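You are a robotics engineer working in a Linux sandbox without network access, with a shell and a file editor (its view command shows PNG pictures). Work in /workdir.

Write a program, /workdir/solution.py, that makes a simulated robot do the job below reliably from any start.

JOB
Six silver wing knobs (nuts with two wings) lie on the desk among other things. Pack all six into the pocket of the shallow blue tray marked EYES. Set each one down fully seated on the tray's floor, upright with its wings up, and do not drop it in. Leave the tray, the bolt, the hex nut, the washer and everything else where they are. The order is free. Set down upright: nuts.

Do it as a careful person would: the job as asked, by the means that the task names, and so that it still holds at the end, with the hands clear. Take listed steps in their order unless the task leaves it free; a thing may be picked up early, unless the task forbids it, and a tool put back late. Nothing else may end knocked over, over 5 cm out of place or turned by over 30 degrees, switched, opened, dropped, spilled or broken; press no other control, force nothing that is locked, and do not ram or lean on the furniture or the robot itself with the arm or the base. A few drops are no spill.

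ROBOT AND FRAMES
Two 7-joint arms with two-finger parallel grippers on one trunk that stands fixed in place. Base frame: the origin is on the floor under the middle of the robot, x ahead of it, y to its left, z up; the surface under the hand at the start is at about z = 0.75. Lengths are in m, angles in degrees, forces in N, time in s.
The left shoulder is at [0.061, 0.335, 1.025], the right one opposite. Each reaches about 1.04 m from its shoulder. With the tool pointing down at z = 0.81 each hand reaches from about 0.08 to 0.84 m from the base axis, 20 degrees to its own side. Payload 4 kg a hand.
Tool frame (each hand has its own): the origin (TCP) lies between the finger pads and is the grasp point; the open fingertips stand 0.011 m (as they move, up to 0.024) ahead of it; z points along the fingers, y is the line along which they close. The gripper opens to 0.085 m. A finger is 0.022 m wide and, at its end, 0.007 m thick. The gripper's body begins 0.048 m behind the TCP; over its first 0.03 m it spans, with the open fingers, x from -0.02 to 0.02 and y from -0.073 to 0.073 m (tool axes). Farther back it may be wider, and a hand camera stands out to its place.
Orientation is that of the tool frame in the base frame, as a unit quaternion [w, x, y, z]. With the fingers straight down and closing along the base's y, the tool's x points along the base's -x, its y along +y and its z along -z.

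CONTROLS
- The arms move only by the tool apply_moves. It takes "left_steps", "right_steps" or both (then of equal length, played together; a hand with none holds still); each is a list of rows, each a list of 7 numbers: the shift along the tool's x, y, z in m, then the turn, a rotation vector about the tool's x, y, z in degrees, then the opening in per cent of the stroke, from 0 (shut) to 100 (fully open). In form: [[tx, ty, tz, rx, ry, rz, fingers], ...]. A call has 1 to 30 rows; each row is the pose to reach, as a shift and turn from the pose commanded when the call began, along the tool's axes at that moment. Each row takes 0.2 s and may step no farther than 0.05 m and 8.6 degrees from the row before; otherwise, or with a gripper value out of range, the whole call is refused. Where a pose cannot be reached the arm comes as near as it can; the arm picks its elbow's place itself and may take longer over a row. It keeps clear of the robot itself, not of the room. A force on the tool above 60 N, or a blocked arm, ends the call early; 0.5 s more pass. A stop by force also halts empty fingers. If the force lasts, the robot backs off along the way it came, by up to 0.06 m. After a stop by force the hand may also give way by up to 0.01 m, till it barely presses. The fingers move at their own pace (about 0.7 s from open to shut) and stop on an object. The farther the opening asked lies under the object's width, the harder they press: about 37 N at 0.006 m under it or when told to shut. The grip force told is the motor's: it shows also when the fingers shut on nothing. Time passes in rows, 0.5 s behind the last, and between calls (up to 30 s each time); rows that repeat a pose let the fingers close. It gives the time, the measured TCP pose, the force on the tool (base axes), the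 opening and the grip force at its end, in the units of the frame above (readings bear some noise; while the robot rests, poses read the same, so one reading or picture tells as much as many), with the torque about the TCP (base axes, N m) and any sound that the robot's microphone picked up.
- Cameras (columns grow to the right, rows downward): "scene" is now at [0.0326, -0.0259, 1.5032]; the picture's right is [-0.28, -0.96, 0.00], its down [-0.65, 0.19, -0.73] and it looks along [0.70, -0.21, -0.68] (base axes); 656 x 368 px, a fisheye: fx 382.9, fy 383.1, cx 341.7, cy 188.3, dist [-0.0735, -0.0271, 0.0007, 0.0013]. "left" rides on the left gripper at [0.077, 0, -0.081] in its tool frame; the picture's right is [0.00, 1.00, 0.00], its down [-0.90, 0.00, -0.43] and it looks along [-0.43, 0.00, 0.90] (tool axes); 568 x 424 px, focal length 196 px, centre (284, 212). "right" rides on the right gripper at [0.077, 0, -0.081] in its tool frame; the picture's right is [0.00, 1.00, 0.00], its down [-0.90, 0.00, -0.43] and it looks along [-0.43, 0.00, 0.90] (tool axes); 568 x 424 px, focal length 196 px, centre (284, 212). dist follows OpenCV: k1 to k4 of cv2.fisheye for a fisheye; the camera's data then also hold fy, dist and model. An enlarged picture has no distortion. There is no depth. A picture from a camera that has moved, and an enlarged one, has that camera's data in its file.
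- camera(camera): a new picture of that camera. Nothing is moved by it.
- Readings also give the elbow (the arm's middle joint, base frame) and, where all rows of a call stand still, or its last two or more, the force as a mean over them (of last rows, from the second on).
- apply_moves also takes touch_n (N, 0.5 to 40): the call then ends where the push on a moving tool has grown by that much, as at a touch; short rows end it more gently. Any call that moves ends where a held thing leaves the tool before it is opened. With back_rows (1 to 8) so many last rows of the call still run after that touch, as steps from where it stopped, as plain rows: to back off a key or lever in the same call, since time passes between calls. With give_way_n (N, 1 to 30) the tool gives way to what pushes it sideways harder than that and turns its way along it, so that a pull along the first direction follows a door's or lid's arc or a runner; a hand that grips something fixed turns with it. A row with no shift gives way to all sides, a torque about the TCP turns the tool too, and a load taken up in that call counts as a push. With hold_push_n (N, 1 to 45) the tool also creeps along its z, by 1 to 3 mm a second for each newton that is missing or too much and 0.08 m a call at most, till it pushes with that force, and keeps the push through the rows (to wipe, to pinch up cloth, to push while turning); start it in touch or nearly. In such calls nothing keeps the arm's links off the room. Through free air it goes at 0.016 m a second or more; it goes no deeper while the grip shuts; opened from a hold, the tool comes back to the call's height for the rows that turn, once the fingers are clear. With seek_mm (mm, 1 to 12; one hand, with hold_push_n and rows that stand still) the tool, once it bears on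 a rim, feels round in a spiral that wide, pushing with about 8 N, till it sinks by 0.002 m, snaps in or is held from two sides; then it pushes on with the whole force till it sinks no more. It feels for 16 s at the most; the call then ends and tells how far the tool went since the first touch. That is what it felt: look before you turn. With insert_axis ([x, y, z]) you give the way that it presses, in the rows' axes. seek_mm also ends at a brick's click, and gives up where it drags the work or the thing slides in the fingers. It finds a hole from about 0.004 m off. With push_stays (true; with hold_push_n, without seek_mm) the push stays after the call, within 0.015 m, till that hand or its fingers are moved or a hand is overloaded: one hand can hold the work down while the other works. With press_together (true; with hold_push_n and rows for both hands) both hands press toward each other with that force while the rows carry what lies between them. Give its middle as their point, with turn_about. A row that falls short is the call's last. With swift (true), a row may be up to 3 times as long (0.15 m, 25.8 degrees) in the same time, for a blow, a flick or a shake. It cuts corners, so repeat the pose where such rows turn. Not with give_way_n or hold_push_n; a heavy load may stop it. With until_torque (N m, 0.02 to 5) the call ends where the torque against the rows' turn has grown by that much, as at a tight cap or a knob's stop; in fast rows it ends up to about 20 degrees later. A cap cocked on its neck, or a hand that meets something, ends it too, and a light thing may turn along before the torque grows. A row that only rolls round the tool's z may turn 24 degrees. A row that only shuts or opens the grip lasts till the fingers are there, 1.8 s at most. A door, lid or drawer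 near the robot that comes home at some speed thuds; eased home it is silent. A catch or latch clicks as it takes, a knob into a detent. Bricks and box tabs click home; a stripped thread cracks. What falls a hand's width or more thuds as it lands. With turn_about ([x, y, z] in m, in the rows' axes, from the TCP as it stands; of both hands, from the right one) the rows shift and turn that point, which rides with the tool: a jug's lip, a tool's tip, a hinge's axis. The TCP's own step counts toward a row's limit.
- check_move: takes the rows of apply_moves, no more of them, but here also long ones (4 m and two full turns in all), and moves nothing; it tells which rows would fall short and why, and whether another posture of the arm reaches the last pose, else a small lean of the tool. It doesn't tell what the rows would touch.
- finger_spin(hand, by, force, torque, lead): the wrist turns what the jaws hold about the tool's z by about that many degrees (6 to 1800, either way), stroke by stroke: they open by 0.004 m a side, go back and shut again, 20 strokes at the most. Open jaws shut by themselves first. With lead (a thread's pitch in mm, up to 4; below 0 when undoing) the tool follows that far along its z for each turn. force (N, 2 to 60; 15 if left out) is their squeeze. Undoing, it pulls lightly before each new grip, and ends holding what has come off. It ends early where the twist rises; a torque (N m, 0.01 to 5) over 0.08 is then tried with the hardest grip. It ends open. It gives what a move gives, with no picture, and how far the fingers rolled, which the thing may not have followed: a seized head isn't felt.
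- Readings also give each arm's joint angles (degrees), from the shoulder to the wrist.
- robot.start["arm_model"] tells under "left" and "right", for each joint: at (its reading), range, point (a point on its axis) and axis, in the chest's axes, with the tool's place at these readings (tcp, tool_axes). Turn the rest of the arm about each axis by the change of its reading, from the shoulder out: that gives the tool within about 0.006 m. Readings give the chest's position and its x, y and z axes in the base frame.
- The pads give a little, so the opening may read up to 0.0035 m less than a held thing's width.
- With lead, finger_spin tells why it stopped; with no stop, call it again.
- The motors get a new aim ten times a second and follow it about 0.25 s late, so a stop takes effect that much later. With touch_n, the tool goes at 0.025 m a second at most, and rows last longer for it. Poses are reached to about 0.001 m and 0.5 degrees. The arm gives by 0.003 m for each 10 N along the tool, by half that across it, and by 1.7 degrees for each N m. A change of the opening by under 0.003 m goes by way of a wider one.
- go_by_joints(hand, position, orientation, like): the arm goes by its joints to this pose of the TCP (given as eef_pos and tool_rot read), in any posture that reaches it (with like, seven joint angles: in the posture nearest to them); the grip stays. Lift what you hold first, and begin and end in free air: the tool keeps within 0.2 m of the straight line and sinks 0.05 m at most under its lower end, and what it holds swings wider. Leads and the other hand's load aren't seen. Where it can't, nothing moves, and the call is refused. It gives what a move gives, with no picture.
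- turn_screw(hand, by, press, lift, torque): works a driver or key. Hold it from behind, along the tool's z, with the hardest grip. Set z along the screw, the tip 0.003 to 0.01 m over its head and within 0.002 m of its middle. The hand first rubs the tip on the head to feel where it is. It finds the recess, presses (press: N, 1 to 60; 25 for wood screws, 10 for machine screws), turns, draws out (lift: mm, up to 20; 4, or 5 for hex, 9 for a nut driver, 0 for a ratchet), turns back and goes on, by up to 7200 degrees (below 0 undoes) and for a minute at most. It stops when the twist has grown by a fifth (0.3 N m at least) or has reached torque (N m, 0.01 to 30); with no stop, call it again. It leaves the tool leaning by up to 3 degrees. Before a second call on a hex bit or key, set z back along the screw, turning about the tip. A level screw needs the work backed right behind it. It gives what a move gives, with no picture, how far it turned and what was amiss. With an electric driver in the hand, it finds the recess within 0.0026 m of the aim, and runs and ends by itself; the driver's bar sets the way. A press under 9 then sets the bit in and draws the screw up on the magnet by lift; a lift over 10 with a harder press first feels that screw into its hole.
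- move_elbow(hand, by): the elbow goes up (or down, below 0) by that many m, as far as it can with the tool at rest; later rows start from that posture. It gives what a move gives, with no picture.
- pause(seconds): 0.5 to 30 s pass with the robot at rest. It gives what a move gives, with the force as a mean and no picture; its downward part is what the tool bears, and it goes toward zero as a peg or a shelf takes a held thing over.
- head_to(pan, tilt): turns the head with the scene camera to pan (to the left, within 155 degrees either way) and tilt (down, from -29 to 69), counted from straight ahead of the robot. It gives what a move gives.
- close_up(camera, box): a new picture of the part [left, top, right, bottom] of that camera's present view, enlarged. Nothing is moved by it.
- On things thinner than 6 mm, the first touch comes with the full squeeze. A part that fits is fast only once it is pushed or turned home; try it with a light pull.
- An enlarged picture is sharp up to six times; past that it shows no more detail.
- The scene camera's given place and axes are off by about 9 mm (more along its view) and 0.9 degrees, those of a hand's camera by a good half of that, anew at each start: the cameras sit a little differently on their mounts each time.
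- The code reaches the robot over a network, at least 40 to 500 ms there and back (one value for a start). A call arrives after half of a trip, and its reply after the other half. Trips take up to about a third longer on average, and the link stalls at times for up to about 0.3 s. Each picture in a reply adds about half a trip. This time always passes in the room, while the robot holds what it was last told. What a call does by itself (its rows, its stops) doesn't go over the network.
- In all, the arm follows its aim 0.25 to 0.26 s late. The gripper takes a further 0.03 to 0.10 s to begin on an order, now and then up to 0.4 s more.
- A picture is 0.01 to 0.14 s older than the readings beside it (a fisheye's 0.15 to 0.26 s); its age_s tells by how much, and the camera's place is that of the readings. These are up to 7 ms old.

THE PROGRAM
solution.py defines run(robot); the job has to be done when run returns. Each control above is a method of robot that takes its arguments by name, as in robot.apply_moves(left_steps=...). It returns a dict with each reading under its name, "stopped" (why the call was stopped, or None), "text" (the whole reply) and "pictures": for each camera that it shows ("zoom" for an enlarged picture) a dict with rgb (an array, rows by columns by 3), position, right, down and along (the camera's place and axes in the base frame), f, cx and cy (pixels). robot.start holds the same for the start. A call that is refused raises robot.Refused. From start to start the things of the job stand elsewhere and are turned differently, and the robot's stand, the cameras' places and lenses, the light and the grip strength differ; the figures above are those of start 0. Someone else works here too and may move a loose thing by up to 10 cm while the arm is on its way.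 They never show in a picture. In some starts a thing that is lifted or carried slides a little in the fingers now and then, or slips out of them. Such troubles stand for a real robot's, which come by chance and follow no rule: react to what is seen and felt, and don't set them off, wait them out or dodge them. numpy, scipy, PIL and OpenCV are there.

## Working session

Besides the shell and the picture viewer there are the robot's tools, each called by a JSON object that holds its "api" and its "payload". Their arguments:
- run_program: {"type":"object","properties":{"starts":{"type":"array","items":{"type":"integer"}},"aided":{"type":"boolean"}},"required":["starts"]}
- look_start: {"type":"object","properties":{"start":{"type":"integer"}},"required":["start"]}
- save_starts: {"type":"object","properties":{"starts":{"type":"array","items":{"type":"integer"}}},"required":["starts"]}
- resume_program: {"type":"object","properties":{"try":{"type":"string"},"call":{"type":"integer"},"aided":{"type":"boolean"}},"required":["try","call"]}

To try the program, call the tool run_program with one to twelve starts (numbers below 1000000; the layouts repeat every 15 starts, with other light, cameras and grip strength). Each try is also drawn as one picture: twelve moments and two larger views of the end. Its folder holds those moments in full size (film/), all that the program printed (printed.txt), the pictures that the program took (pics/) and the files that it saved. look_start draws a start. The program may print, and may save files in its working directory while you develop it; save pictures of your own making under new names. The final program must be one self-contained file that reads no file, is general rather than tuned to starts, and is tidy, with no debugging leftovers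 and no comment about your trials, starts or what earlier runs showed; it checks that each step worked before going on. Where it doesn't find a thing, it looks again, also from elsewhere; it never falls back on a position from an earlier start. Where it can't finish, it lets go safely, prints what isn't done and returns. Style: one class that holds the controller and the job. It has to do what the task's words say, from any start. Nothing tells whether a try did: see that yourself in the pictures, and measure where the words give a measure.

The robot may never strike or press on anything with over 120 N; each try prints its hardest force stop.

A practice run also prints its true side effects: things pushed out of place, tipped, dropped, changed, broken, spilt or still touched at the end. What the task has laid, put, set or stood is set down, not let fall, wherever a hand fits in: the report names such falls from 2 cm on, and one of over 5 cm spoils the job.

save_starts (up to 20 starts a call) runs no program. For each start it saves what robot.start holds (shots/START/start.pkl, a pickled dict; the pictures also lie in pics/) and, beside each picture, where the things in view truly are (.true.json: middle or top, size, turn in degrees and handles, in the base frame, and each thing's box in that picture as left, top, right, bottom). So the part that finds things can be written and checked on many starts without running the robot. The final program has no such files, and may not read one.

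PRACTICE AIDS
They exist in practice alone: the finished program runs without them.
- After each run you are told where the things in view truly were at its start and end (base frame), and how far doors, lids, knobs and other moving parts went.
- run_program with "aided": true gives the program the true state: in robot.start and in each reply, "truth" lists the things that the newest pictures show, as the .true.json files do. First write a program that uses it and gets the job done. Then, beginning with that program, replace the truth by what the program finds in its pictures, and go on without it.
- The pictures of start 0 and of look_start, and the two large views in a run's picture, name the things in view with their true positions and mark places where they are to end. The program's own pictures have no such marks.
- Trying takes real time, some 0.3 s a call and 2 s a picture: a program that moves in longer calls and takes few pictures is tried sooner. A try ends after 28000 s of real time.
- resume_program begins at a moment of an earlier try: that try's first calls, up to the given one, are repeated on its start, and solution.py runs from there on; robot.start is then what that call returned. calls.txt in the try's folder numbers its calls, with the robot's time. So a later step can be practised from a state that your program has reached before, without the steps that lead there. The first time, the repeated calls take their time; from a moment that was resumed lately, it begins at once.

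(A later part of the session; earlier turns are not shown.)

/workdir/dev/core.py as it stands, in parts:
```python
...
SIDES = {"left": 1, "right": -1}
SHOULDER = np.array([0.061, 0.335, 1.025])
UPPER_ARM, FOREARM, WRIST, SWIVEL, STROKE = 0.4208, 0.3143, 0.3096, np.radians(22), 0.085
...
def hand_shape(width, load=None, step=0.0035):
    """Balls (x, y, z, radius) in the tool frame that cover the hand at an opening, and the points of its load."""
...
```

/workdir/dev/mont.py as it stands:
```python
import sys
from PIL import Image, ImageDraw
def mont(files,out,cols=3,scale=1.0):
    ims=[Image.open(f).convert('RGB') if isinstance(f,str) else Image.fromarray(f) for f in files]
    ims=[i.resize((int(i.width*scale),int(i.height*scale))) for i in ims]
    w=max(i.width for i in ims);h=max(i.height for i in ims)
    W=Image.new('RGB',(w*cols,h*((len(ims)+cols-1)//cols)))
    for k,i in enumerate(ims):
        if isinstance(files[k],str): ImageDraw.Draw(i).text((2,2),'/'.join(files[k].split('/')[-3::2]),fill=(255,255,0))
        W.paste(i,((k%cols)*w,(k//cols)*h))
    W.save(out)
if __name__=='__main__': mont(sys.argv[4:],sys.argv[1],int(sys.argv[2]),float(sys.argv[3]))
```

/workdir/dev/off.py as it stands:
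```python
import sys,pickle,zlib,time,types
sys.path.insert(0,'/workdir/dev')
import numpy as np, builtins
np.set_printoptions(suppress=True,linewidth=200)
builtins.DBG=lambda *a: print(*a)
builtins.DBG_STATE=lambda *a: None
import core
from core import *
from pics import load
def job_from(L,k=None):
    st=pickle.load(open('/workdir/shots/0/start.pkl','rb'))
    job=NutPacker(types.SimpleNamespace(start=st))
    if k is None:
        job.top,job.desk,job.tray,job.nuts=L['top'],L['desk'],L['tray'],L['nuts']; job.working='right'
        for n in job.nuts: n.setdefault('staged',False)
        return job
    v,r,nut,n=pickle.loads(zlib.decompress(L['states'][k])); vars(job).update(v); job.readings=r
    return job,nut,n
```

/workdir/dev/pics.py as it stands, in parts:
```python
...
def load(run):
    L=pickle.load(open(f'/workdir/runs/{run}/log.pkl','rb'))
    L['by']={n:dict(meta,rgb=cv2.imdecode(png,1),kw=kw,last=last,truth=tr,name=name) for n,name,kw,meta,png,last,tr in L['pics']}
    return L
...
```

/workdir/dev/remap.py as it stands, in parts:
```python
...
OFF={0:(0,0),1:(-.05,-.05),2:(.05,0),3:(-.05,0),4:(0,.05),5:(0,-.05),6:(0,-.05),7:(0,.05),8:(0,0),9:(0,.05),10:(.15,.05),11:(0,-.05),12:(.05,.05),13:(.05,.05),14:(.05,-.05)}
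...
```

{"api": "run_program", "payload": {"starts": [46,60,62,63,64,66,67,69,74,65], "aided": true}}

```text
start 46: the program ran to its end; ended at 326 s after 182 calls; force stops 0; side effects: none; picture: runs/011_start46/film.png
truly, at the start (base frame, m): wing nut middle [0.37, 0.141, 0.76], turned 119.0 degrees; eye tray middle [0.559, -0.104, 0.766], turned 136.0 degrees; wing nut middle [0.6, 0.119, 0.76], turned 9.0 degrees; wing nut middle [0.408, 0.037, 0.76], turned 12.0 degrees; wing nut middle [0.481, -0.341, 0.76], turned -4.0 degrees; wing nut middle [0.379, -0.076, 0.76], turned -59.0 degrees; wing nut middle [0.403, -0.342, 0.76], turned -108.0 degrees; vision computer power button middle [0.513, -0.498, 0.977], slid to -0.0 (shut 0.0, open 0.002); bolt middle [0.48, 0.05, 0.759], turned -90.0 degrees; brass screw eye middle [0.7, 0.16, 0.804], turned -90.0 degrees; brass screw eye middle [0.7, 0.1, 0.804], turned -90.0 degrees; brass screw eye middle [0.7, 0.04, 0.804], turned -90.0 degrees; test block middle [0.7, 0.1, 0.772], turned -90.0 degrees; washer middle [0.51, -0.31, 0.751], turned -90.0 degrees; vision computer middle [0.702, -0.46, 0.934], turned -90.0 degrees; pen pot middle [0.65, -0.3, 0.799], turned -90.0 degrees
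truly, at the end (base frame, m): wing nut middle [0.602, -0.114, 0.764], turned 46.0 degrees; eye tray middle [0.559, -0.104, 0.766], turned 136.0 degrees; wing nut middle [0.572, -0.145, 0.764], turned -135.0 degrees; wing nut middle [0.548, -0.063, 0.764], turned 45.0 degrees; wing nut middle [0.576, -0.089, 0.764], turned -135.0 degrees; wing nut middle [0.543, -0.12, 0.764], turned -134.0 degrees; vision computer power button middle [0.513, -0.498, 0.977], slid to -0.0 (shut 0.0, open 0.002); capture button middle [0.325, 0.58, 0.784], slid to -0.0 (shut 0.0, open 0.002); washer middle [0.51, -0.31, 0.751], turned -90.0 degrees; vision computer middle [0.702, -0.46, 0.934], turned -90.0 degrees; pen pot middle [0.65, -0.3, 0.799], turned -90.0 degrees; peg stand middle [0.544, 0.846, 0.792], turned -76.0 degrees
truly, parts that move: vision computer power button slides from 0 (shut) to 2 (open) mm: -0 at the start, -0 to -0 on the way, -0 at the end; capture button slides from 0 (shut) to 2 (open) mm: -0 at the start, -0 to -0 on the way, -0 at the end
All six wing nuts stand upright in the tray.

start 60: the program ran to its end; ended at 424 s after 191 calls; force stops 0; side effects: none; picture: runs/011_start60/film.png
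truly, at the start (base frame, m): wing nut middle [0.624, 0.194, 0.76], turned 164.0 degrees; eye tray middle [0.619, -0.095, 0.766], turned -69.0 degrees; wing nut middle [0.663, 0.066, 0.76], turned 85.0 degrees; wing nut middle [0.405, -0.022, 0.76], turned -81.0 degrees; wing nut middle [0.511, -0.149, 0.76], turned -78.0 degrees; wing nut middle [0.45, -0.289, 0.76], turned 108.0 degrees; wing nut middle [0.42, -0.342, 0.76], turned 64.0 degrees; vision computer power button middle [0.563, -0.448, 0.977], slid to -0.0 (shut 0.0, open 0.002); bolt middle [0.53, 0.1, 0.759], turned -90.0 degrees; washer middle [0.56, -0.26, 0.751], turned -90.0 degrees; nut middle [0.49, -0.025, 0.754], turned -90.0 degrees; vision computer middle [0.752, -0.41, 0.934], turned -90.0 degrees; pen pot middle [0.7, -0.25, 0.799], turned -90.0 degrees; brass screw eye middle [0.75, 0.09, 0.804], turned -90.0 degrees; brass screw eye middle [0.75, 0.15, 0.804], turned -90.0 degrees; brass screw eye middle [0.75, 0.21, 0.804], turned -90.0 degrees
truly, at the end (base frame, m): wing nut middle [0.626, -0.052, 0.764], turned -169.0 degrees; eye tray middle [0.619, -0.095, 0.766], turned -69.0 degrees; wing nut middle [0.611, -0.139, 0.764], turned 16.0 degrees; wing nut middle [0.586, -0.068, 0.764], turned -159.0 degrees; wing nut middle [0.652, -0.123, 0.764], turned -159.0 degrees; wing nut middle [0.601, -0.102, 0.764], turned -159.0 degrees; wing nut middle [0.638, -0.086, 0.764], turned 21.0 degrees; capture button middle [0.375, 0.63, 0.784], slid to -0.0 (shut 0.0, open 0.002); vision computer middle [0.752, -0.41, 0.934], turned -90.0 degrees; pen pot middle [0.7, -0.25, 0.799], turned -90.0 degrees
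truly, parts that move: vision computer power button slides from 0 (shut) to 2 (open) mm: -0 at the start, -0 to -0 on the way, -0 at the end; capture button slides from 0 (shut) to 2 (open) mm: -0 at the start, -0 to -0 on the way, -0 at the end
All six wing nuts stand upright in the tray.

start 62: the program ran to its end; ended at 392 s after 203 calls; force stops 0; side effects: none; picture: runs/011_start62/film.png
truly, at the start (base frame, m): wing nut middle [0.646, 0.203, 0.76], turned 125.0 degrees; eye tray middle [0.667, -0.051, 0.766], turned -26.0 degrees; wing nut middle [0.534, 0.063, 0.76], turned 118.0 degrees; wing nut middle [0.562, -0.191, 0.76], turned 30.0 degrees; wing nut middle [0.457, 0.141, 0.76], turned -76.0 degrees; wing nut middle [0.462, -0.1, 0.76], turned 84.0 degrees; wing nut middle [0.493, -0.383, 0.76], turned -13.0 degrees; bolt middle [0.58, 0.1, 0.759], turned -90.0 degrees; vision computer power button middle [0.613, -0.448, 0.977], slid to -0.0 (shut 0.0, open 0.002); washer middle [0.61, -0.26, 0.751], turned -90.0 degrees; nut middle [0.54, -0.025, 0.754], turned -90.0 degrees; brass screw eye middle [0.8, 0.15, 0.804], turned -90.0 degrees; brass screw eye middle [0.8, 0.21, 0.804], turned -90.0 degrees; pen pot middle [0.75, -0.25, 0.799], turned -90.0 degrees; brass screw eye middle [0.8, 0.09, 0.804], turned -90.0 degrees; test block middle [0.8, 0.15, 0.772], turned -90.0 degrees
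truly, at the end (base frame, m): wing nut middle [0.711, -0.047, 0.764], turned 64.0 degrees; eye tray middle [0.667, -0.051, 0.766], turned -26.0 degrees; wing nut middle [0.644, -0.014, 0.764], turned 64.0 degrees; wing nut middle [0.657, -0.071, 0.764], turned 64.0 degrees; wing nut middle [0.625, -0.055, 0.764], turned -116.0 degrees; wing nut middle [0.692, -0.087, 0.764], turned 64.0 degrees; wing nut middle [0.681, -0.028, 0.764], turned 63.0 degrees; capture button middle [0.425, 0.63, 0.784], slid to -0.0 (shut 0.0, open 0.002); vision computer middle [0.802, -0.41, 0.934], turned -90.0 degrees
truly, parts that move: vision computer power button slides from 0 (shut) to 2 (open) mm: -0 at the start, -0 to -0 on the way, -0 at the end; capture button slides from 0 (shut) to 2 (open) mm: -0 at the start, -0 to -0 on the way, -0 at the end
Looking again, as the fingers did not close on the nut as they should
All six wing nuts stand upright in the tray.

start 63: the program ran to its end; ended at 303 s after 173 calls; force stops 0; side effects: none; picture: runs/011_start63/film.png
truly, at the start (base frame, m): wing nut middle [0.514, 0.166, 0.76], turned 28.0 degrees; eye tray middle [0.584, -0.04, 0.766], turned 99.0 degrees; wing nut middle [0.426, 0.219, 0.76], turned 146.0 degrees; wing nut middle [0.416, 0.018, 0.76], turned -88.0 degrees; wing nut middle [0.385, -0.064, 0.76], turned 125.0 degrees; wing nut middle [0.559, -0.199, 0.76], turned 7.0 degrees; wing nut middle [0.406, -0.303, 0.76], turned 100.0 degrees; vision computer power button middle [0.513, -0.448, 0.977], slid to -0.0 (shut 0.0, open 0.002); brass screw eye middle [0.7, 0.15, 0.804], turned -90.0 degrees; bolt middle [0.48, 0.1, 0.759], turned -90.0 degrees; brass screw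 eye middle [0.7, 0.21, 0.804], turned -90.0 degrees; brass screw eye middle [0.7, 0.09, 0.804], turned -90.0 degrees; washer middle [0.51, -0.26, 0.751], turned -90.0 degrees; vision computer middle [0.702, -0.41, 0.934], turned -90.0 degrees; pen pot middle [0.65, -0.25, 0.799], turned -90.0 degrees; test block middle [0.7, 0.15, 0.772], turned -90.0 degrees
truly, at the end (base frame, m): wing nut middle [0.568, -0.081, 0.764], turned 8.0 degrees; eye tray middle [0.584, -0.04, 0.766], turned 99.0 degrees; wing nut middle [0.6, 0.0, 0.764], turned -171.0 degrees; wing nut middle [0.612, -0.074, 0.764], turned -171.0 degrees; wing nut middle [0.563, -0.044, 0.764], turned 8.0 degrees; wing nut middle [0.555, -0.008, 0.764], turned 9.0 degrees; wing nut middle [0.607, -0.036, 0.764], turned -171.0 degrees; capture button middle [0.325, 0.63, 0.784], slid to -0.0 (shut 0.0, open 0.002); vision computer middle [0.702, -0.41, 0.934], turned -90.0 degrees; washer middle [0.51, -0.26, 0.751], turned -90.0 degrees; pen pot middle [0.65, -0.25, 0.799], turned -90.0 degrees
truly, parts that move: vision computer power button slides from 0 (shut) to 2 (open) mm: -0 at the start, -0 to -0 on the way, -0 at the end; capture button slides from 0 (shut) to 2 (open) mm: -0 at the start, -0 to -0 on the way, -0 at the end
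All six wing nuts stand upright in the tray.

start 64: the program ran to its end; ended at 323 s after 178 calls; force stops 0; side effects: none; picture: runs/011_start64/film.png
truly, at the start (base frame, m): wing nut middle [0.466, 0.191, 0.76], turned 86.0 degrees; eye tray middle [0.626, 0.041, 0.766], turned -171.0 degrees; wing nut middle [0.524, 0.231, 0.76], turned -16.0 degrees; wing nut middle [0.437, 0.131, 0.76], turned -154.0 degrees; wing nut middle [0.515, -0.138, 0.76], turned -98.0 degrees; wing nut middle [0.436, -0.234, 0.76], turned -43.0 degrees; wing nut middle [0.461, -0.1, 0.76], turned 59.0 degrees; bolt middle [0.53, 0.15, 0.759], turned -90.0 degrees; vision computer power button middle [0.563, -0.398, 0.977], slid to -0.0 (shut 0.0, open 0.002); washer middle [0.56, -0.21, 0.751], turned -90.0 degrees; pen pot middle [0.7, -0.2, 0.799], turned -90.0 degrees; nut middle [0.49, 0.025, 0.754], turned -90.0 degrees; brass screw eye middle [0.75, 0.2, 0.804], turned -90.0 degrees; brass screw eye middle [0.75, 0.26, 0.804], turned -90.0 degrees; brass screw eye middle [0.75, 0.14, 0.804], turned -90.0 degrees; vision computer middle [0.752, -0.36, 0.934], turned -90.0 degrees
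truly, at the end (base frame, m): wing nut middle [0.586, 0.057, 0.764], turned 99.0 degrees; eye tray middle [0.626, 0.041, 0.766], turned -171.0 degrees; wing nut middle [0.659, 0.069, 0.764], turned 100.0 degrees; wing nut middle [0.666, 0.025, 0.764], turned -81.0 degrees; wing nut middle [0.623, 0.063, 0.764], turned 99.0 degrees; capture button middle [0.375, 0.68, 0.784], slid to -0.0 (shut 0.0, open 0.002); vision computer middle [0.752, -0.36, 0.934], turned -90.0 degrees; bolt middle [0.53, 0.15, 0.759], turned -90.0 degrees
truly, parts that move: vision computer power button slides from 0 (shut) to 2 (open) mm: -0 at the start, -0 to -0 on the way, -0 at the end; capture button slides from 0 (shut) to 2 (open) mm: -0 at the start, -0 to -0 on the way, -0 at the end
Looking again, as the fingers did not close on the nut as they should
All six wing nuts stand upright in the tray.

start 66: the program ran to its end; ended at 336 s after 174 calls; force stops 0; side effects: none; picture: runs/011_start66/film.png
truly, at the start (base frame, m): wing nut middle [0.571, 0.198, 0.76], turned 143.0 degrees; eye tray middle [0.59, -0.08, 0.766], turned -90.0 degrees; wing nut middle [0.438, -0.017, 0.76], turned -117.0 degrees; wing nut middle [0.483, -0.036, 0.76], turned -141.0 degrees; wing nut middle [0.414, -0.074, 0.76], turned 57.0 degrees; wing nut middle [0.547, -0.208, 0.76], turned 81.0 degrees; wing nut middle [0.427, -0.404, 0.76], turned -174.0 degrees; vision computer power button middle [0.563, -0.498, 0.977], slid to -0.0 (shut 0.0, open 0.002); washer middle [0.56, -0.31, 0.751], turned -90.0 degrees; bolt middle [0.53, 0.05, 0.759], turned -90.0 degrees; pen pot middle [0.7, -0.3, 0.799], turned -90.0 degrees; vision computer middle [0.752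, -0.46, 0.934], turned -90.0 degrees; brass screw eye middle [0.75, 0.1, 0.804], turned -90.0 degrees; brass screw eye middle [0.75, 0.16, 0.804], turned -90.0 degrees; brass screw eye middle [0.75, 0.04, 0.804], turned -90.0 degrees; nut middle [0.49, -0.075, 0.754], turned -90.0 degrees
truly, at the end (base frame, m): wing nut middle [0.611, -0.044, 0.764], turned -180.0 degrees; eye tray middle [0.59, -0.08, 0.766], turned -90.0 degrees; wing nut middle [0.567, -0.118, 0.764], turned -180.0 degrees; wing nut middle [0.568, -0.044, 0.764], turned -180.0 degrees; wing nut middle [0.614, -0.117, 0.764], turned 0.0 degrees; wing nut middle [0.568, -0.082, 0.764], turned 0.0 degrees; wing nut middle [0.613, -0.078, 0.764], turned 180.0 degrees; capture button middle [0.375, 0.58, 0.784], slid to -0.0 (shut 0.0, open 0.002); washer middle [0.56, -0.31, 0.751], turned -90.0 degrees; vision computer middle [0.752, -0.46, 0.934], turned -90.0 degrees; pen pot middle [0.7, -0.3, 0.799], turned -90.0 degrees
truly, parts that move: vision computer power button slides from 0 (shut) to 2 (open) mm: -0 at the start, -0 to -0 on the way, -0 at the end; capture button slides from 0 (shut) to 2 (open) mm: -0 at the start, -0 to -0 on the way, -0 at the end
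All six wing nuts stand upright in the tray.

start 67: the program ran to its end; ended at 308 s after 165 calls; force stops 0; side effects: none; picture: runs/011_start67/film.png
truly, at the start (base frame, m): wing nut middle [0.519, 0.221, 0.76], turned -165.0 degrees; eye tray middle [0.602, 0.045, 0.766], turned 1.0 degrees; wing nut middle [0.616, 0.158, 0.76], turned -65.0 degrees; wing nut middle [0.455, -0.091, 0.76], turned -92.0 degrees; wing nut middle [0.483, 0.064, 0.76], turned 33.0 degrees; wing nut middle [0.404, -0.162, 0.76], turned 88.0 degrees; wing nut middle [0.604, -0.129, 0.76], turned 2.0 degrees; washer middle [0.56, -0.21, 0.751], turned -90.0 degrees; pen pot middle [0.7, -0.2, 0.799], turned -90.0 degrees; nut middle [0.49, 0.025, 0.754], turned -90.0 degrees; vision computer middle [0.752, -0.36, 0.934], turned -90.0 degrees; bolt middle [0.53, 0.15, 0.759], turned -90.0 degrees; eraser middle [0.73, -0.07, 0.756], turned -90.0 degrees; brass screw eye middle [0.75, 0.26, 0.804], turned -90.0 degrees; brass screw eye middle [0.75, 0.2, 0.804], turned -90.0 degrees; brass screw eye middle [0.75, 0.14, 0.804], turned -90.0 degrees
truly, at the end (base frame, m): wing nut middle [0.604, 0.02, 0.764], turned -87.0 degrees; eye tray middle [0.602, 0.045, 0.766], turned 1.0 degrees; wing nut middle [0.567, 0.022, 0.764], turned -88.0 degrees; wing nut middle [0.639, 0.067, 0.764], turned -89.0 degrees; wing nut middle [0.641, 0.021, 0.764], turned 92.0 degrees; wing nut middle [0.601, 0.067, 0.764], turned 92.0 degrees; wing nut middle [0.566, 0.063, 0.764], turned 92.0 degrees; capture button middle [0.375, 0.68, 0.784], slid to -0.0 (shut 0.0, open 0.002); vision computer middle [0.752, -0.36, 0.934], turned -90.0 degrees; bolt middle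 [0.53, 0.15, 0.759], turned -90.0 degrees
truly, parts that move: capture button slides from 0 (shut) to 2 (open) mm: -0 at the start, -0 to -0 on the way, -0 at the end; vision computer power button slides from 0 (shut) to 2 (open) mm: -0 at the start, -0 to -0 on the way, -0 at the end
All six wing nuts stand upright in the tray.

start 69: the program ran to its end; ended at 313 s after 173 calls; force stops 0; side effects: none; picture: runs/011_start69/film.png
truly, at the start (base frame, m): wing nut middle [0.57, 0.287, 0.76], turned 53.0 degrees; eye tray middle [0.644, 0.064, 0.766], turned -86.0 degrees; wing nut middle [0.42, 0.145, 0.76], turned 45.0 degrees; wing nut middle [0.512, -0.021, 0.76], turned -126.0 degrees; wing nut middle [0.46, -0.104, 0.76], turned -143.0 degrees; wing nut middle [0.453, -0.319, 0.76], turned -36.0 degrees; wing nut middle [0.565, -0.085, 0.76], turned -8.0 degrees; vision computer power button middle [0.563, -0.398, 0.977], slid to -0.0 (shut 0.0, open 0.002); bolt middle [0.53, 0.15, 0.759], turned -90.0 degrees; nut middle [0.49, 0.025, 0.754], turned -90.0 degrees; brass screw eye middle [0.75, 0.14, 0.804], turned -90.0 degrees; brass screw eye middle [0.75, 0.2, 0.804], turned -90.0 degrees; vision computer middle [0.752, -0.36, 0.934], turned -90.0 degrees; washer middle [0.56, -0.21, 0.751], turned -90.0 degrees; brass screw eye middle [0.75, 0.26, 0.804], turned -90.0 degrees; test block middle [0.75, 0.2, 0.772], turned -90.0 degrees
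truly, at the end (base frame, m): wing nut middle [0.661, 0.102, 0.764], turned 3.0 degrees; eye tray middle [0.644, 0.064, 0.766], turned -86.0 degrees; wing nut middle [0.667, 0.066, 0.764], turned 3.0 degrees; wing nut middle [0.62, 0.099, 0.764], turned -177.0 degrees; wing nut middle [0.625, 0.026, 0.764], turned -177.0 degrees; wing nut middle [0.623, 0.062, 0.764], turned 3.0 degrees; wing nut middle [0.671, 0.029, 0.764], turned 3.0 degrees; capture button middle [0.375, 0.68, 0.784], slid to -0.0 (shut 0.0, open 0.002); vision computer middle [0.752, -0.36, 0.934], turned -90.0 degrees; bolt middle [0.53, 0.15, 0.759], turned -90.0 degrees
truly, parts that move: vision computer power button slides from 0 (shut) to 2 (open) mm: -0 at the start, -0 to -0 on the way, -0 at the end; capture button slides from 0 (shut) to 2 (open) mm: -0 at the start, -0 to -0 on the way, -0 at the end
All six wing nuts stand upright in the tray.

start 74: the program ran to its end; ended at 324 s after 178 calls; force stops 0; side effects: none; picture: runs/011_start74/film.png
truly, at the start (base frame, m): wing nut middle [0.597, -0.12, 0.76], turned -113.0 degrees; eye tray middle [0.69, -0.089, 0.766], turned -101.0 degrees; wing nut middle [0.699, 0.077, 0.76], turned -6.0 degrees; wing nut middle [0.498, -0.036, 0.76], turned 131.0 degrees; wing nut middle [0.45, -0.352, 0.76], turned 133.0 degrees; wing nut middle [0.536, -0.161, 0.76], turned 142.0 degrees; wing nut middle [0.487, -0.218, 0.76], turned -145.0 degrees; washer middle [0.61, -0.31, 0.751], turned -90.0 degrees; bolt middle [0.58, 0.05, 0.759], turned -90.0 degrees; nut middle [0.54, -0.075, 0.754], turned -90.0 degrees; pen pot middle [0.75, -0.3, 0.799], turned -90.0 degrees; vision computer middle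 [0.802, -0.46, 0.934], turned -90.0 degrees; eraser middle [0.78, -0.17, 0.756], turned -90.0 degrees; brass screw eye middle [0.8, 0.04, 0.804], turned -90.0 degrees; brass screw eye middle [0.8, 0.1, 0.804], turned -90.0 degrees; brass screw eye middle [0.8, 0.16, 0.804], turned -90.0 degrees
truly, at the end (base frame, m): wing nut middle [0.66, -0.121, 0.764], turned 169.0 degrees; eye tray middle [0.69, -0.089, 0.766], turned -101.0 degrees; wing nut middle [0.71, -0.093, 0.764], turned -11.0 degrees; wing nut middle [0.72, -0.057, 0.764], turned 169.0 degrees; wing nut middle [0.668, -0.086, 0.764], turned 169.0 degrees; wing nut middle [0.676, -0.049, 0.764], turned 169.0 degrees; wing nut middle [0.705, -0.129, 0.764], turned 169.0 degrees; capture button middle [0.425, 0.58, 0.784], slid to -0.0 (shut 0.0, open 0.002); washer middle [0.61, -0.31, 0.751], turned -90.0 degrees; vision computer middle [0.802, -0.46, 0.934], turned -90.0 degrees
truly, parts that move: capture button slides from 0 (shut) to 2 (open) mm: -0 at the start, -0 to -0 on the way, -0 at the end; vision computer power button slides from 0 (shut) to 2 (open) mm: -0 at the start, -0 to -0 on the way, -0 at the end
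Looking again, as a nut is no longer where it was seen
All six wing nuts stand upright in the tray.

start 65: the program ran to its end; ended at 472 s after 226 calls; force stops 0; side effects: none; picture: runs/011_start65/film.png
truly, at the start (base frame, m): wing nut middle [0.591, 0.084, 0.76], turned 5.0 degrees; eye tray middle [0.545, -0.175, 0.766], turned -172.0 degrees; wing nut middle [0.478, 0.021, 0.76], turned -177.0 degrees; wing nut middle [0.414, -0.01, 0.76], turned 62.0 degrees; wing nut middle [0.607, 0.003, 0.76], turned -29.0 degrees; wing nut middle [0.621, -0.339, 0.76], turned -53.0 degrees; wing nut middle [0.51, -0.291, 0.76], turned 21.0 degrees; vision computer power button middle [0.563, -0.498, 0.977], slid to -0.0 (shut 0.0, open 0.002); washer middle [0.56, -0.31, 0.751], turned -90.0 degrees; pen pot middle [0.7, -0.3, 0.799], turned -90.0 degrees; vision computer middle [0.752, -0.46, 0.934], turned -90.0 degrees; bolt middle [0.53, 0.05, 0.759], turned -90.0 degrees; nut middle [0.49, -0.075, 0.754], turned -90.0 degrees; eraser middle [0.73, -0.17, 0.756], turned -90.0 degrees; brass screw eye middle [0.75, 0.1, 0.804], turned -90.0 degrees; brass screw eye middle [0.75, 0.16, 0.804], turned -90.0 degrees
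truly, at the end (base frame, m): wing nut middle [0.511, -0.201, 0.764], turned -82.0 degrees; eye tray middle [0.545, -0.175, 0.766], turned -172.0 degrees; wing nut middle [0.586, -0.193, 0.764], turned 98.0 degrees; wing nut middle [0.55, -0.196, 0.764], turned 98.0 degrees; wing nut middle [0.579, -0.148, 0.764], turned -82.0 degrees; wing nut middle [0.505, -0.158, 0.764], turned -82.0 degrees; wing nut middle [0.54, -0.153, 0.764], turned 98.0 degrees; capture button middle [0.375, 0.58, 0.784], slid to -0.0 (shut 0.0, open 0.002); washer middle [0.56, -0.31, 0.751], turned -90.0 degrees; vision computer middle [0.752, -0.46, 0.934], turned -90.0 degrees; pen pot middle [0.7, -0.3, 0.799], turned -90.0 degrees
truly, parts that move: vision computer power button slides from 0 (shut) to 2 (open) mm: -0 at the start, -0 to -0 on the way, -0 at the end; capture button slides from 0 (shut) to 2 (open) mm: -0 at the start, -0 to -0 on the way, -0 at the end
Looking again, as no grip and place suit a nut
Looking again, as no grip and place suit a nut
Looking again, as the fingers did not close on the nut as they should
All six wing nuts stand upright in the tray.
```

```bash
cd /workdir/runs/011_start65; grep -n -E "TROUBLE|plan|travel|set down|fit \[ 0.6[12]" dbg.txt | cut -c1-230 | sed -n 1,48p; cd ../../dev; cat t12.py; cat mc.py
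```

```text
9:   travel left [ 0.379  0.499  0.96  90.162  0.162] [ 0.469  0.079  0.892 75.    24.   ] straight clear [0.058] [0.317 0.058] 0
32:   travel left [ 0.468  0.078  0.889 74.667 23.746] [ 0.512  0.118  0.989 75.     0.   ] straight clear [0.061] [0.06 0.1 ] 0
38:   travel left [ 0.511  0.119  0.991 75.046  0.07 ] [  0.612   0.007   0.989 105.      0.   ] straight clear [0.046] [0.11  0.046] 0
53:   travel left [  0.613   0.007   0.987 105.205  -0.091] [ 0.38  0.5   0.96 90.    0.  ] straight clear [0.046] [0.046 0.325] 0
56:   travel right [  0.382  -0.501   0.96  270.486   0.001] [  0.599  -0.031   0.879 255.     12.   ] [[0.44, -0.35, 0.96, 295.98, -4.62], [0.57, -0.08, 0.89, 266.16, 7.86]] clear [0.028] [0.084 0.049] 1
68:      fit [ 0.612 -0.136] on its hub ('upright', [0.6238, -0.1349], 66, 0.1) ('on its hub', [0.6213, -0.1508], 98, 0.22)
76:      fit [ 0.614 -0.162] on its tips ('upright', [0.6035, -0.1496], 108, 0.13) ('on its tips', [0.6177, -0.1676], 105, 0.27)
89:   travel right [  0.599  -0.031   0.878 255.053  11.868] [  0.43   -0.51    0.967 240.     12.   ] [[0.56, -0.09, 0.89, 261.73, 13.67], [0.44, -0.3, 0.93, 238.39, 17.16]] clear [0.022] [0.051 0.038] 1
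99:   travel right [  0.428  -0.51    0.968 239.968  12.078] [  0.511  -0.258   0.967 165.     12.   ] [[0.43, -0.38, 0.97, 230.97, -2.69], [0.46, -0.32, 0.97, 215.01, 11.47]] clear [0.026] [0.04  0.044] 1
107:      fit [ 0.62 -0.34] upright ('upright', [0.6204, -0.3398], 128, 0.68) None
108:  plan [ 0.6204 -0.3398  0.7596] 128 upright NONE
109:  plan [ 0.6204 -0.3398  0.7596] 128 upright NONE
110:TROUBLE no grip and place suit a nut
112:   travel right [  0.514  -0.258   0.967 164.759  11.915] [  0.482  -0.303   0.882 165.     24.   ] straight clear [0.045] [0.055 0.047] 0
118:      fit [ 0.618 -0.34 ] upright ('upright', [0.6196, -0.339], 128, 0.65) None
119:  plan [ 0.6197 -0.3391  0.7596] 128 upright NONE
120:  plan [ 0.6197 -0.3391  0.7596] 128 upright NONE
121:TROUBLE no grip and place suit a nut
123:   travel right [  0.481  -0.303   0.882 165.186  23.761] [  0.582  -0.201   0.882 105.     24.   ] straight clear [0.043] [0.047 0.043] 0
129:      fit [ 0.62  -0.336] upright ('upright', [0.6204, -0.3381], 125, 0.59) None
130:  plan [ 0.5097 -0.2926  0.7596] 28 upright right hub [  0.51   -0.293   0.775 207.963   0.   ] skew 0 open 0.028 -> [  0.54   -0.154   0.779 278.127   0.   ] toll 0.0 pick 0.15 place 0.47
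131:   travel right [  0.583  -0.201   0.883 104.82   24.051] [  0.51   -0.293   0.835 207.963   0.   ] straight clear [0.028] [0.043 0.028] 0
138:  plan [ 0.5094 -0.2917  0.7596] 21 upright right hub [  0.509  -0.292   0.775 201.35    0.   ] skew 0 open 0.028 -> [  0.54   -0.154   0.779 278.127   0.   ] toll 0.0 pick 0.02 place 0.47
139:   travel right [  0.509  -0.293   0.835 208.017   0.028] [  0.509  -0.292   0.815 201.35    0.   ] straight clear [0.026] [0.028 0.026] 0
147:  plan [ 0.5094 -0.2917  0.7596] 21 upright right hub [  0.509  -0.292   0.775 201.35    0.   ] skew 0 open 0.028 -> [  0.54   -0.154   0.779 278.127   0.   ] toll 0.0 pick 0.00 place 0.47
148:   travel right [  0.51   -0.291   0.817 201.317  -0.028] [  0.54   -0.154   0.817 278.127   0.   ] [[0.52, -0.24, 0.82, 237.24, -1.76], [0.53, -0.18, 0.82, 254.65, -2.94]] clear [0.014] [0.028 0.017] 1
154:  plan [ 0.5094 -0.2917  0.7596] 21 upright right hub [  0.54   -0.154   0.779 278.127   0.   ] skew 0 open 0.028 -> [  0.54   -0.154   0.779 278.127   0.   ] toll 0.0 pick 0.00 place 0.15
155:   travel right [  0.539  -0.154   0.817 277.865  -0.162] [  0.54   -0.154   0.817 278.127   0.   ] straight clear [0.017] [0.017 0.017] 0
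164:  set down 0.0003 True
168:   travel right [  0.541  -0.154   0.84  277.865  -0.151] [  0.54   -0.23    0.889 270.      0.   ] straight clear [0.037] [0.037 0.056] 0
175:  plan [ 0.4129 -0.0103  0.7596] 62 upright right hub [  0.413  -0.01    0.775 241.601   0.   ] skew 0 open 0.028 -> [  0.579  -0.148   0.779 278.237   0.   ] toll 0.0 pick 0.11 place 0.46
176:   travel right [  0.539  -0.23    0.888 270.162   0.324] [  0.413  -0.01    0.835 241.601   0.   ] straight clear [0.047] [0.056 0.054] 0
183:  plan [ 0.414  -0.0109  0.7596] 62 upright right hub [  0.414  -0.011   0.775 241.88    0.   ] skew 0 open 0.028 -> [  0.579  -0.148   0.779 278.237   0.   ] toll 0.0 pick 0.00 place 0.46
184:   travel right [  0.414  -0.011   0.835 241.85   -0.334] [  0.414  -0.011   0.815 241.88    0.   ] straight clear [0.042] [0.054 0.042] 0
192:TROUBLE the fingers did not close on the nut as they should
195:   travel right [  0.415  -0.011   0.84  241.849   0.059] [  0.393   0.009   0.906 315.      0.   ] straight clear [0.059] [0.059 0.137] 0
204:  plan [0.6055 0.0026 0.7596] 152 upright right hub [  0.605   0.003   0.775 331.985   0.   ] skew 0 open 0.028 -> [  0.579  -0.148   0.779 278.237   0.   ] toll 0.0 pick 0.01 place 0.47
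205:   travel right [  0.393   0.009   0.905 314.822  -0.018] [  0.605   0.003   0.835 331.985   0.   ] straight clear [0.033] [0.137 0.033] 0
212:  plan [0.6074 0.0035 0.7596] 152 upright right hub [  0.607   0.003   0.775 331.955   0.   ] skew 0 open 0.028 -> [  0.579  -0.148   0.779 278.237   0.   ] toll 0.0 pick 0.00 place 0.47
213:   travel right [  0.606   0.003   0.834 331.983   0.056] [  0.607   0.003   0.815 331.955   0.   ] straight clear [0.03] [0.031 0.03 ] 0
222:  plan [0.6074 0.0035 0.7596] 152 upright right hub [  0.607   0.003   0.775 331.955   0.   ] skew 0 open 0.028 -> [  0.579  -0.148   0.779 278.237   0.   ] toll 0.0 pick 0.00 place 0.47
223:   travel right [  0.608   0.004   0.818 331.874   0.333] [  0.579  -0.148   0.817 278.237   0.   ] [[0.59, -0.05, 0.82, 316.04, -1.55], [0.58, -0.09, 0.82, 293.0, -0.81]] clear [0.01] [0.029 0.017] 1
229:  plan [0.6074 0.0035 0.7596] 152 upright right hub [  0.579  -0.148   0.779 278.237   0.   ] skew 0 open 0.028 -> [  0.579  -0.148   0.779 278.237   0.   ] toll 0.0 pick 0.00 place 0.15
230:   travel right [  0.58   -0.148   0.817 278.437  -0.036] [  0.579  -0.148   0.817 278.237   0.   ] straight clear [0.017] [0.017 0.017] 0
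239:  set down 0.0002 True
242:   travel right [  0.578  -0.148   0.84  278.026   0.387] [  0.559  -0.223   0.889 255.      0.   ] straight clear [0.036] [0.035 0.041] 0
249:  plan [0.4767 0.0204 0.7596] 3 upright right hub [  0.477   0.02    0.775 183.367   0.   ] skew 0 open 0.028 -> [ 0.585 -0.192  0.779 98.424  0.   ] toll 0.0 pick 0.12 place 0.48
250:   travel right [  0.559  -0.222   0.889 255.298  -0.091] [  0.477   0.02    0.835 183.367   0.   ] straight clear [0.042] [0.042 0.047] 0
from off import *
from mont import mont
import builtins
builtins.DBG=lambda *a:None
def crop(job,nut,label,R=75):
    im=cv2.applyColorMap(np.clip(job.top/0.2*255,0,255).astype(np.uint8),cv2.COLORMAP_JET)[...,::-1].copy(); im[~job.desk]//=3
    for n in job.nuts:
        c=(n['centre'][:2]-(0.15,-0.7))/0.002; d=9.5*np.array([np.cos(np.radians(n['yaw'])),np.sin(np.radians(n['yaw']))])
        cv2.line(im,tuple((c-d)[::-1].astype(int).tolist()),tuple((c+d)[::-1].astype(int).tolist()),(255,255,255),1)
    i,j=cells(nut['centre']); im=cv2.resize(np.ascontiguousarray(im[max(i-R,0):i+R,j-R:j+R][::-1,::-1]),(300,300),interpolation=cv2.INTER_NEAREST); cv2.putText(im,label,(5,290),0,0.5,(255,255,255),1); return im
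if __name__=='__main__':
  ims=[]
  for run in sys.argv[1:]:
    L=load(run); txt=open(f'../runs/{run}/dbg.txt').read().splitlines()
    bad=[];last=0
    for l in txt:
        if l.startswith('#'): last=int(l[1:].split()[0])
        if l.startswith('TROUBLE no grip'): bad.append(last)
    for k in range(len(L['states'])):
        job,nut,n=job_from(L,k)
        if n in bad and (k+1==len(L['states']) or job_from(L,k+1)[2]!=n): ims.append(crop(job,nut,f'{run} k{k} #{n}'))
  mont(ims,'m.png',5,1)
from remap import *
import sys
from multiprocessing import Pool
J=pickle.load(open(sys.argv[1],'rb'))
st=pickle.load(open('/workdir/shots/0/start.pkl','rb'))
box=lambda p,lo,hi: np.linalg.norm(np.maximum(np.maximum(np.array(lo)-p,p-np.array(hi)),0))
def work(run):
    v,o=J[run]; job=NutPacker(types.SimpleNamespace(start=st)); vars(job).update(v); job.nuts=[]; job.troubles=[]
    rng=np.random.default_rng(int(run[-2:])); out=[]; total=0
    while len(out)<int(sys.argv[2]):
        p=rng.uniform((0.395,-0.395),(0.665,0.25)); q=(p+o-job.tray[:2])@turn('z',job.tray[2])[:2,:2]
        d=[box(p,(0.5645,-0.495),(0.94,-0.325)),box(p,(0.66,-0.29),(0.74,-0.21)),box(p,(0.715,0.05),(0.785,0.25)),box(q,-TRAY_HALF,TRAY_HALF),apart(p,(0.56,-0.26))-0.008,apart(p,(0.49,-0.025))-0.008,apart(p,(0.53,0.1))-0.025]
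        if min(d)<0.032: continue
        total+=1
        if min(d[:3])>0.085 and min(d[3:])>0.04: continue
        nut=dict(centre=np.r_[p+o,0.7596],yaw=rng.uniform(0,180),rest='upright',floor=0.75,moves=0); job.nuts=[nut]; job.target=nut
        best={}
        for g in grips(nut):
            if g['cost']>best.get(g['hold'][-4:],9): continue
            c=min(job.best_pick(h,g,0)[0] for h in SIDES); best[g['hold'][-4:]]=min(c,best.get(g['hold'][-4:],9))
        out.append((run[-2:],p,nut['yaw'],best))
    return out,total
with Pool(2) as P: R=P.map(work,list(J),1)
total=sum(r[1] for r in R); R=sum((r[0] for r in R),[])
C=np.array([[b[k] for k in('hub','tips','wing')] for *_,b in R])
print('nuts',total,'hard',len(R),'no hub',(C[:,0]>4).sum(),'no hub/tips',(C[:,:2].min(1)>4).sum(),'none',(C.min(1)>4).sum())
print([(r[0],np.round(r[1],3).tolist(),round(r[2])) for r,c in zip(R,C) if c.min()>4])
```

```bash
cd /workdir/runs/011_start65; grep -n -E "plan \[ 0.6[12].. -0.3|set down" dbg.txt | cut -c1-230; cd ../../dev; python t12.py 011_start65 010_start56
```

```text
108:  plan [ 0.6204 -0.3398  0.7596] 128 upright NONE
109:  plan [ 0.6204 -0.3398  0.7596] 128 upright NONE
119:  plan [ 0.6197 -0.3391  0.7596] 128 upright NONE
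120:  plan [ 0.6197 -0.3391  0.7596] 128 upright NONE
164:  set down 0.0003 True
239:  set down 0.0002 True
284:  set down -0.0 True
331:  set down 0.0004 True
377:  set down 0.0013 True
388:  plan [ 0.6204 -0.3381  0.7596] 125 upright NONE
389:  plan [ 0.6204 -0.3381  0.7596] 125 upright right hind wing [  0.605  -0.316   0.78  305.031 -31.   ] skew 0 open 0.015 -> [  0.587  -0.037   0.78  300.    -31.   ] toll 1.2 pick 1.71 place 0.63
397:  plan [ 0.6214 -0.3393  0.7596] 128 upright NONE
398:  plan [ 0.6214 -0.3393  0.7596] 128 upright right hind wing [  0.605  -0.318   0.78  307.615 -31.   ] skew 0 open 0.015 -> [  0.587  -0.037   0.78  300.    -31.   ] toll 1.2 pick 1.42 place 0.63
407:  plan [ 0.6214 -0.3393  0.7596] 128 upright right hind wing [  0.605  -0.318   0.78  307.615 -31.   ] skew 0 open 0.015 -> [  0.587  -0.037   0.78  300.    -31.   ] toll 1.2 pick 0.00 place 0.63
415:  plan [ 0.6214 -0.3393  0.7596] 128 upright right hind wing [  0.587  -0.037   0.78  300.    -31.   ] skew 0 open 0.015 -> [  0.587  -0.037   0.78  300.    -31.   ] toll 1.2 pick 0.00 place 0.32
425:  set down -0.0002 True
469:  set down 0.0007 True
```

View /workdir/dev/m.png

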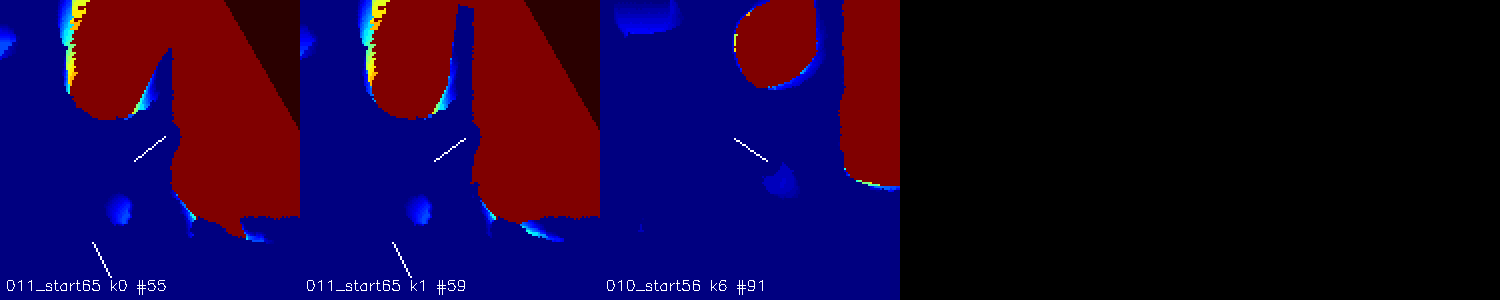

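```bash
cd /workdir/dev; cat t14.py; python t14.py 010 | tail -12; python t14.py 011 | tail -14
```

```text
from off import *
import glob,os
for d in sorted(glob.glob('../runs/'+sys.argv[1]+'_*')):
    run=os.path.basename(d); L=load(run); out=[]
    for n,p in L['by'].items():
        if p['name']!='camera': continue
        h=p['kw']['camera']; w=p['last'][h+'_grip_width']
        if p['last'][h+'_grip_force']<10: continue
        pos=np.array(p['last'][h+'_eef_pos']); R=Rotation.from_quat(np.roll(p['last'][h+'_tool_rot'],-1)).as_matrix()
        T=[t for t in p['truth'] if t['name']=='wing nut' and np.linalg.norm(t['centre']-pos)<0.04]
        tilt=np.degrees(np.arctan2(R[2,0],-R[2,2]))
        if not T: out.append('#%d ?'%n); continue
        c=np.array(T[0]['centre'])-pos
        yaw=np.degrees(np.arctan2(-R[0,1],R[1,1])); c=turn('z',-yaw)@c
        out.append('[t%d w%.1f %d,%d,%d T%d]'%(round(tilt),w*1000,*np.round(c*1000),T[0]['tilt']))
    print(run[-2:],*out)
46 [t0 w12.7 0,0,-17 T0] [t-24 w12.3 3,0,-19 T0] [t0 w12.5 1,0,-15 T1] [t0 w12.4 -1,0,-14 T0] [t0 w12.4 1,0,-16 T1]
50 [t-31 w2.8 23,1,-18 T0] [t0 w12.5 -1,0,-16 T0] [t0 w12.0 -1,0,-16 T0] [t0 w12.1 -1,0,-17 T0] [t0 w12.4 -1,0,-16 T0] [t10 w12.4 -2,0,-18 T0]
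53 [t-24 w12.3 4,0,-18 T1] [t-17 w2.8 -14,0,-23 T1] [t0 w12.4 -2,0,-16 T0] [t0 w12.6 -1,0,-17 T0] [t-24 w37.7 6,0,-21 T1] [t0 w12.1 -1,-1,-16 T0] [t0 w12.7 -1,0,-15 T0]
55 [t-31 w14.0 4,-1,-19 T1] [t17 w14.0 -2,0,-18 T0] [t17 w12.4 -3,0,-19 T0] [t-24 w14.2 4,1,-18 T1] [t10 w12.4 -4,0,-18 T1] [t0 w12.4 -2,0,-15 T0] [t24 w12.4 -5,1,-17 T0]
56 [t-10 w2.7 -14,0,-22 T1] [t45 w12.5 -11,0,-16 T1] [t0 w12.6 -1,0,-16 T1] [t-24 w12.4 5,0,-19 T1] [t10 w12.4 -2,0,-17 T1] [t0 w12.4 0,0,-16 T0]
57 [t-17 w3.2 23,1,-22 T1] [t10 w12.7 -2,0,-17 T0] [t10 w14.0 -2,0,-17 T0] [t17 w2.7 12,0,-21 T0] [t-24 w12.4 5,0,-19 T0] [t-17 w12.5 2,0,-19 T0]
58 [t-38 w14.0 7,0,-18 T1] [t0 w12.3 1,0,-15 T1] [t0 w12.3 -2,1,-15 T0] [t0 w12.6 1,0,-15 T1] [t10 w12.3 -2,0,-17 T0] [t10 w14.0 -1,0,-17 T0]
46 [t0 w12.7 0,1,-16 T0] [t-17 w12.4 3,0,-19 T0] [t0 w12.4 -1,0,-16 T0] [t0 w12.3 1,0,-16 T0] [t-17 w12.4 1,0,-18 T1] [t0 w12.4 1,0,-15 T0]
60 [t0 w12.5 2,-1,-15 T0] [t0 w12.5 -2,0,-18 T0] [t0 w12.4 2,0,-16 T0] [t0 w12.4 0,0,-15 T0] [t-31 w14.0 4,0,-18 T0] [t-10 w14.1 2,0,-20 T0]
62 [t10 w12.2 -3,0,-18 T0] [t0 w12.2 0,0,-16 T0] [t0 w12.5 -1,0,-16 T0] [t0 w12.5 -2,0,-16 T0] [t0 w12.1 0,-1,-19 T0] [t0 w12.3 -2,0,-16 T1] [t10 w12.5 -3,0,-18 T0]
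63 [t0 w12.3 -1,0,-16 T0] [t-10 w12.4 0,0,-18 T0] [t0 w12.5 -2,0,-16 T0] [t0 w12.7 -1,0,-15 T1] [t0 w12.3 0,0,-16 T0] [t0 w12.3 0,0,-16 T0]
64 [t0 w12.3 0,0,-16 T0] [t0 w12.4 -1,0,-15 T0] [t0 w12.4 -1,1,-16 T0] [t0 w12.5 0,-1,-15 T1] [t10 w12.1 -1,0,-17 T0] [t17 w12.3 -4,0,-18 T0]
65 [t0 w12.1 -1,0,-16 T0] [t0 w12.8 0,0,-16 T0] [t0 w12.4 -1,0,-16 T0] [t0 w12.6 -1,0,-16 T1] [t0 w12.6 -1,0,-18 T1] [t-31 w2.7 26,0,-20 T0] [t0 w12.5 0,0,-16 T0]
66 [t0 w12.4 0,0,-17 T0] [t0 w12.1 -1,1,-16 T0] [t0 w12.5 -2,0,-16 T1] [t0 w3.2 17,0,-23 T1] [t0 w12.5 -2,0,-16 T1] [t0 w12.4 -1,0,-16 T0]
67 [t0 w12.3 1,0,-16 T1] [t0 w12.5 -2,0,-16 T1] [t10 w12.2 -1,0,-17 T0] [t0 w3.0 -20,0,-23 T0] [t0 w12.3 0,0,-16 T0] [t-10 w12.3 1,0,-17 T1]
69 [t10 w12.4 -4,0,-18 T0] [t10 w12.4 -4,0,-18 T0] [t0 w12.5 -1,0,-16 T0] [t10 w12.8 -3,-1,-16 T0] [t10 w12.6 -4,0,-17 T1] [t10 w12.6 -4,0,-17 T0] [t-10 w12.4 0,0,-17 T0]
74 [t0 w12.5 -2,0,-17 T0] [t0 w12.1 -1,1,-17 T0] [t0 w12.2 -1,0,-17 T1] [t0 w12.4 0,0,-16 T0] [t10 w12.4 -3,0,-17 T0] [t-17 w12.6 2,0,-18 T1]
```

```bash
cd /workdir/dev; cat > t26.py <<'E'
# true clearance of hand and forearm to tower / pot / block at the logged poses
from remap import *
def dbox(p,lo,hi): return np.linalg.norm(np.maximum(np.maximum(np.array(lo)-p,p-np.array(hi)),0),axis=-1)
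for run in sorted(os.listdir('../runs')):
    if run[:3] not in sys.argv[1:]: continue
    L=pickle.load(open(f'/workdir/runs/{run}/log.pkl','rb')); o=np.r_[OFF[int(run.split('start')[1])%15],0]
    best={}
    for n,h,p,q,e,w,j in L['poses']:
        R=Rotation.from_quat(np.roll(q,-1)).as_matrix(); S=hand_shape(min(w,0.085),step=0.006); P=S[:,:3]@R.T+p-o
        wr=np.array(p)-WRIST*R[:,2]; F=np.linspace(wr,e,12)-o; U=np.linspace(e,SHOULDER*(1,SIDES[h],1),12)-o
        tower=lambda P: dbox(P,(0.5645,-0.495,0.75),(0.94,-0.325,1.118))
        d=dict(hand_tower=(tower(P)-S[:,3]).min(),fore_tower=tower(F).min()-0.05,upper_tower=tower(U).min()-0.055,
           pot=(np.hypot(np.maximum(np.hypot(P[:,0]-0.7,P[:,1]+0.25)-0.04,0),np.maximum(P[:,2]-0.848,0))-S[:,3]).min(),
           block=(dbox(P,(0.715,0.05,0.75),(0.785,0.25,0.795))-S[:,3]).min(),eyes=(dbox(P,(0.73,0.075,0.75),(0.77,0.225,0.84))-S[:,3]).min())
        for k,v in d.items(): best[k]=min(best.get(k,(9,0)),(v,n))
    print(run,*['%s %.0f#%d'%(k,1000*v,n) for k,(v,n) in best.items()])
E
python t26.py 010 011
```

```text
010_start46 hand_tower 15#75 fore_tower 40#210 upper_tower 64#210 pot 61#204 block 46#140 eyes 53#143
010_start50 hand_tower 24#82 fore_tower 48#82 upper_tower 150#128 pot 10#68 block 64#129 eyes 64#168
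010_start53 hand_tower 6#56 fore_tower 56#83 upper_tower 113#73 pot 17#62 block 47#158 eyes 58#153
010_start55 hand_tower 9#89 fore_tower 29#204 upper_tower 199#105 pot 77#213 block 39#144 eyes 54#144
010_start56 hand_tower 24#64 fore_tower 58#66 upper_tower 165#89 pot 6#109 block 25#152 eyes 46#150
010_start57 hand_tower 24#96 fore_tower 84#52 upper_tower 174#89 pot 103#7 block 38#158 eyes 51#107
010_start58 hand_tower 18#92 fore_tower 102#91 upper_tower 180#110 pot 70#187 block 33#209 eyes 45#207
011_start46 hand_tower 9#80 fore_tower 48#69 upper_tower 69#148 pot 68#149 block 46#139 eyes 54#139
011_start60 hand_tower 43#81 fore_tower 69#81 upper_tower 170#112 pot 27#112 block 17#146 eyes 34#140
011_start62 hand_tower 36#40 fore_tower 88#182 upper_tower 142#105 pot 72#106 block 59#160 eyes 59#160
011_start63 hand_tower 39#51 fore_tower 18#72 upper_tower 90#79 pot 23#72 block 51#159 eyes 40#159
011_start64 hand_tower 39#35 fore_tower 60#163 upper_tower 72#164 pot 83#60 block 26#165 eyes 43#164
011_start65 hand_tower 26#185 fore_tower 48#72 upper_tower 142#205 pot 13#185 block 64#104 eyes 68#104
011_start66 hand_tower 33#44 fore_tower 80#53 upper_tower 183#36 pot 65#69 block 66#161 eyes 52#161
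011_start67 hand_tower 60#34 fore_tower 94#145 upper_tower 231#29 pot 35#143 block 34#132 eyes 41#132
011_start69 hand_tower 29#41 fore_tower 107#41 upper_tower 188#79 pot 64#90 block 37#138 eyes 36#159
011_start74 hand_tower 50#39 fore_tower 116#44 upper_tower 236#82 pot 66#84 block 33#144 eyes 42#143
```

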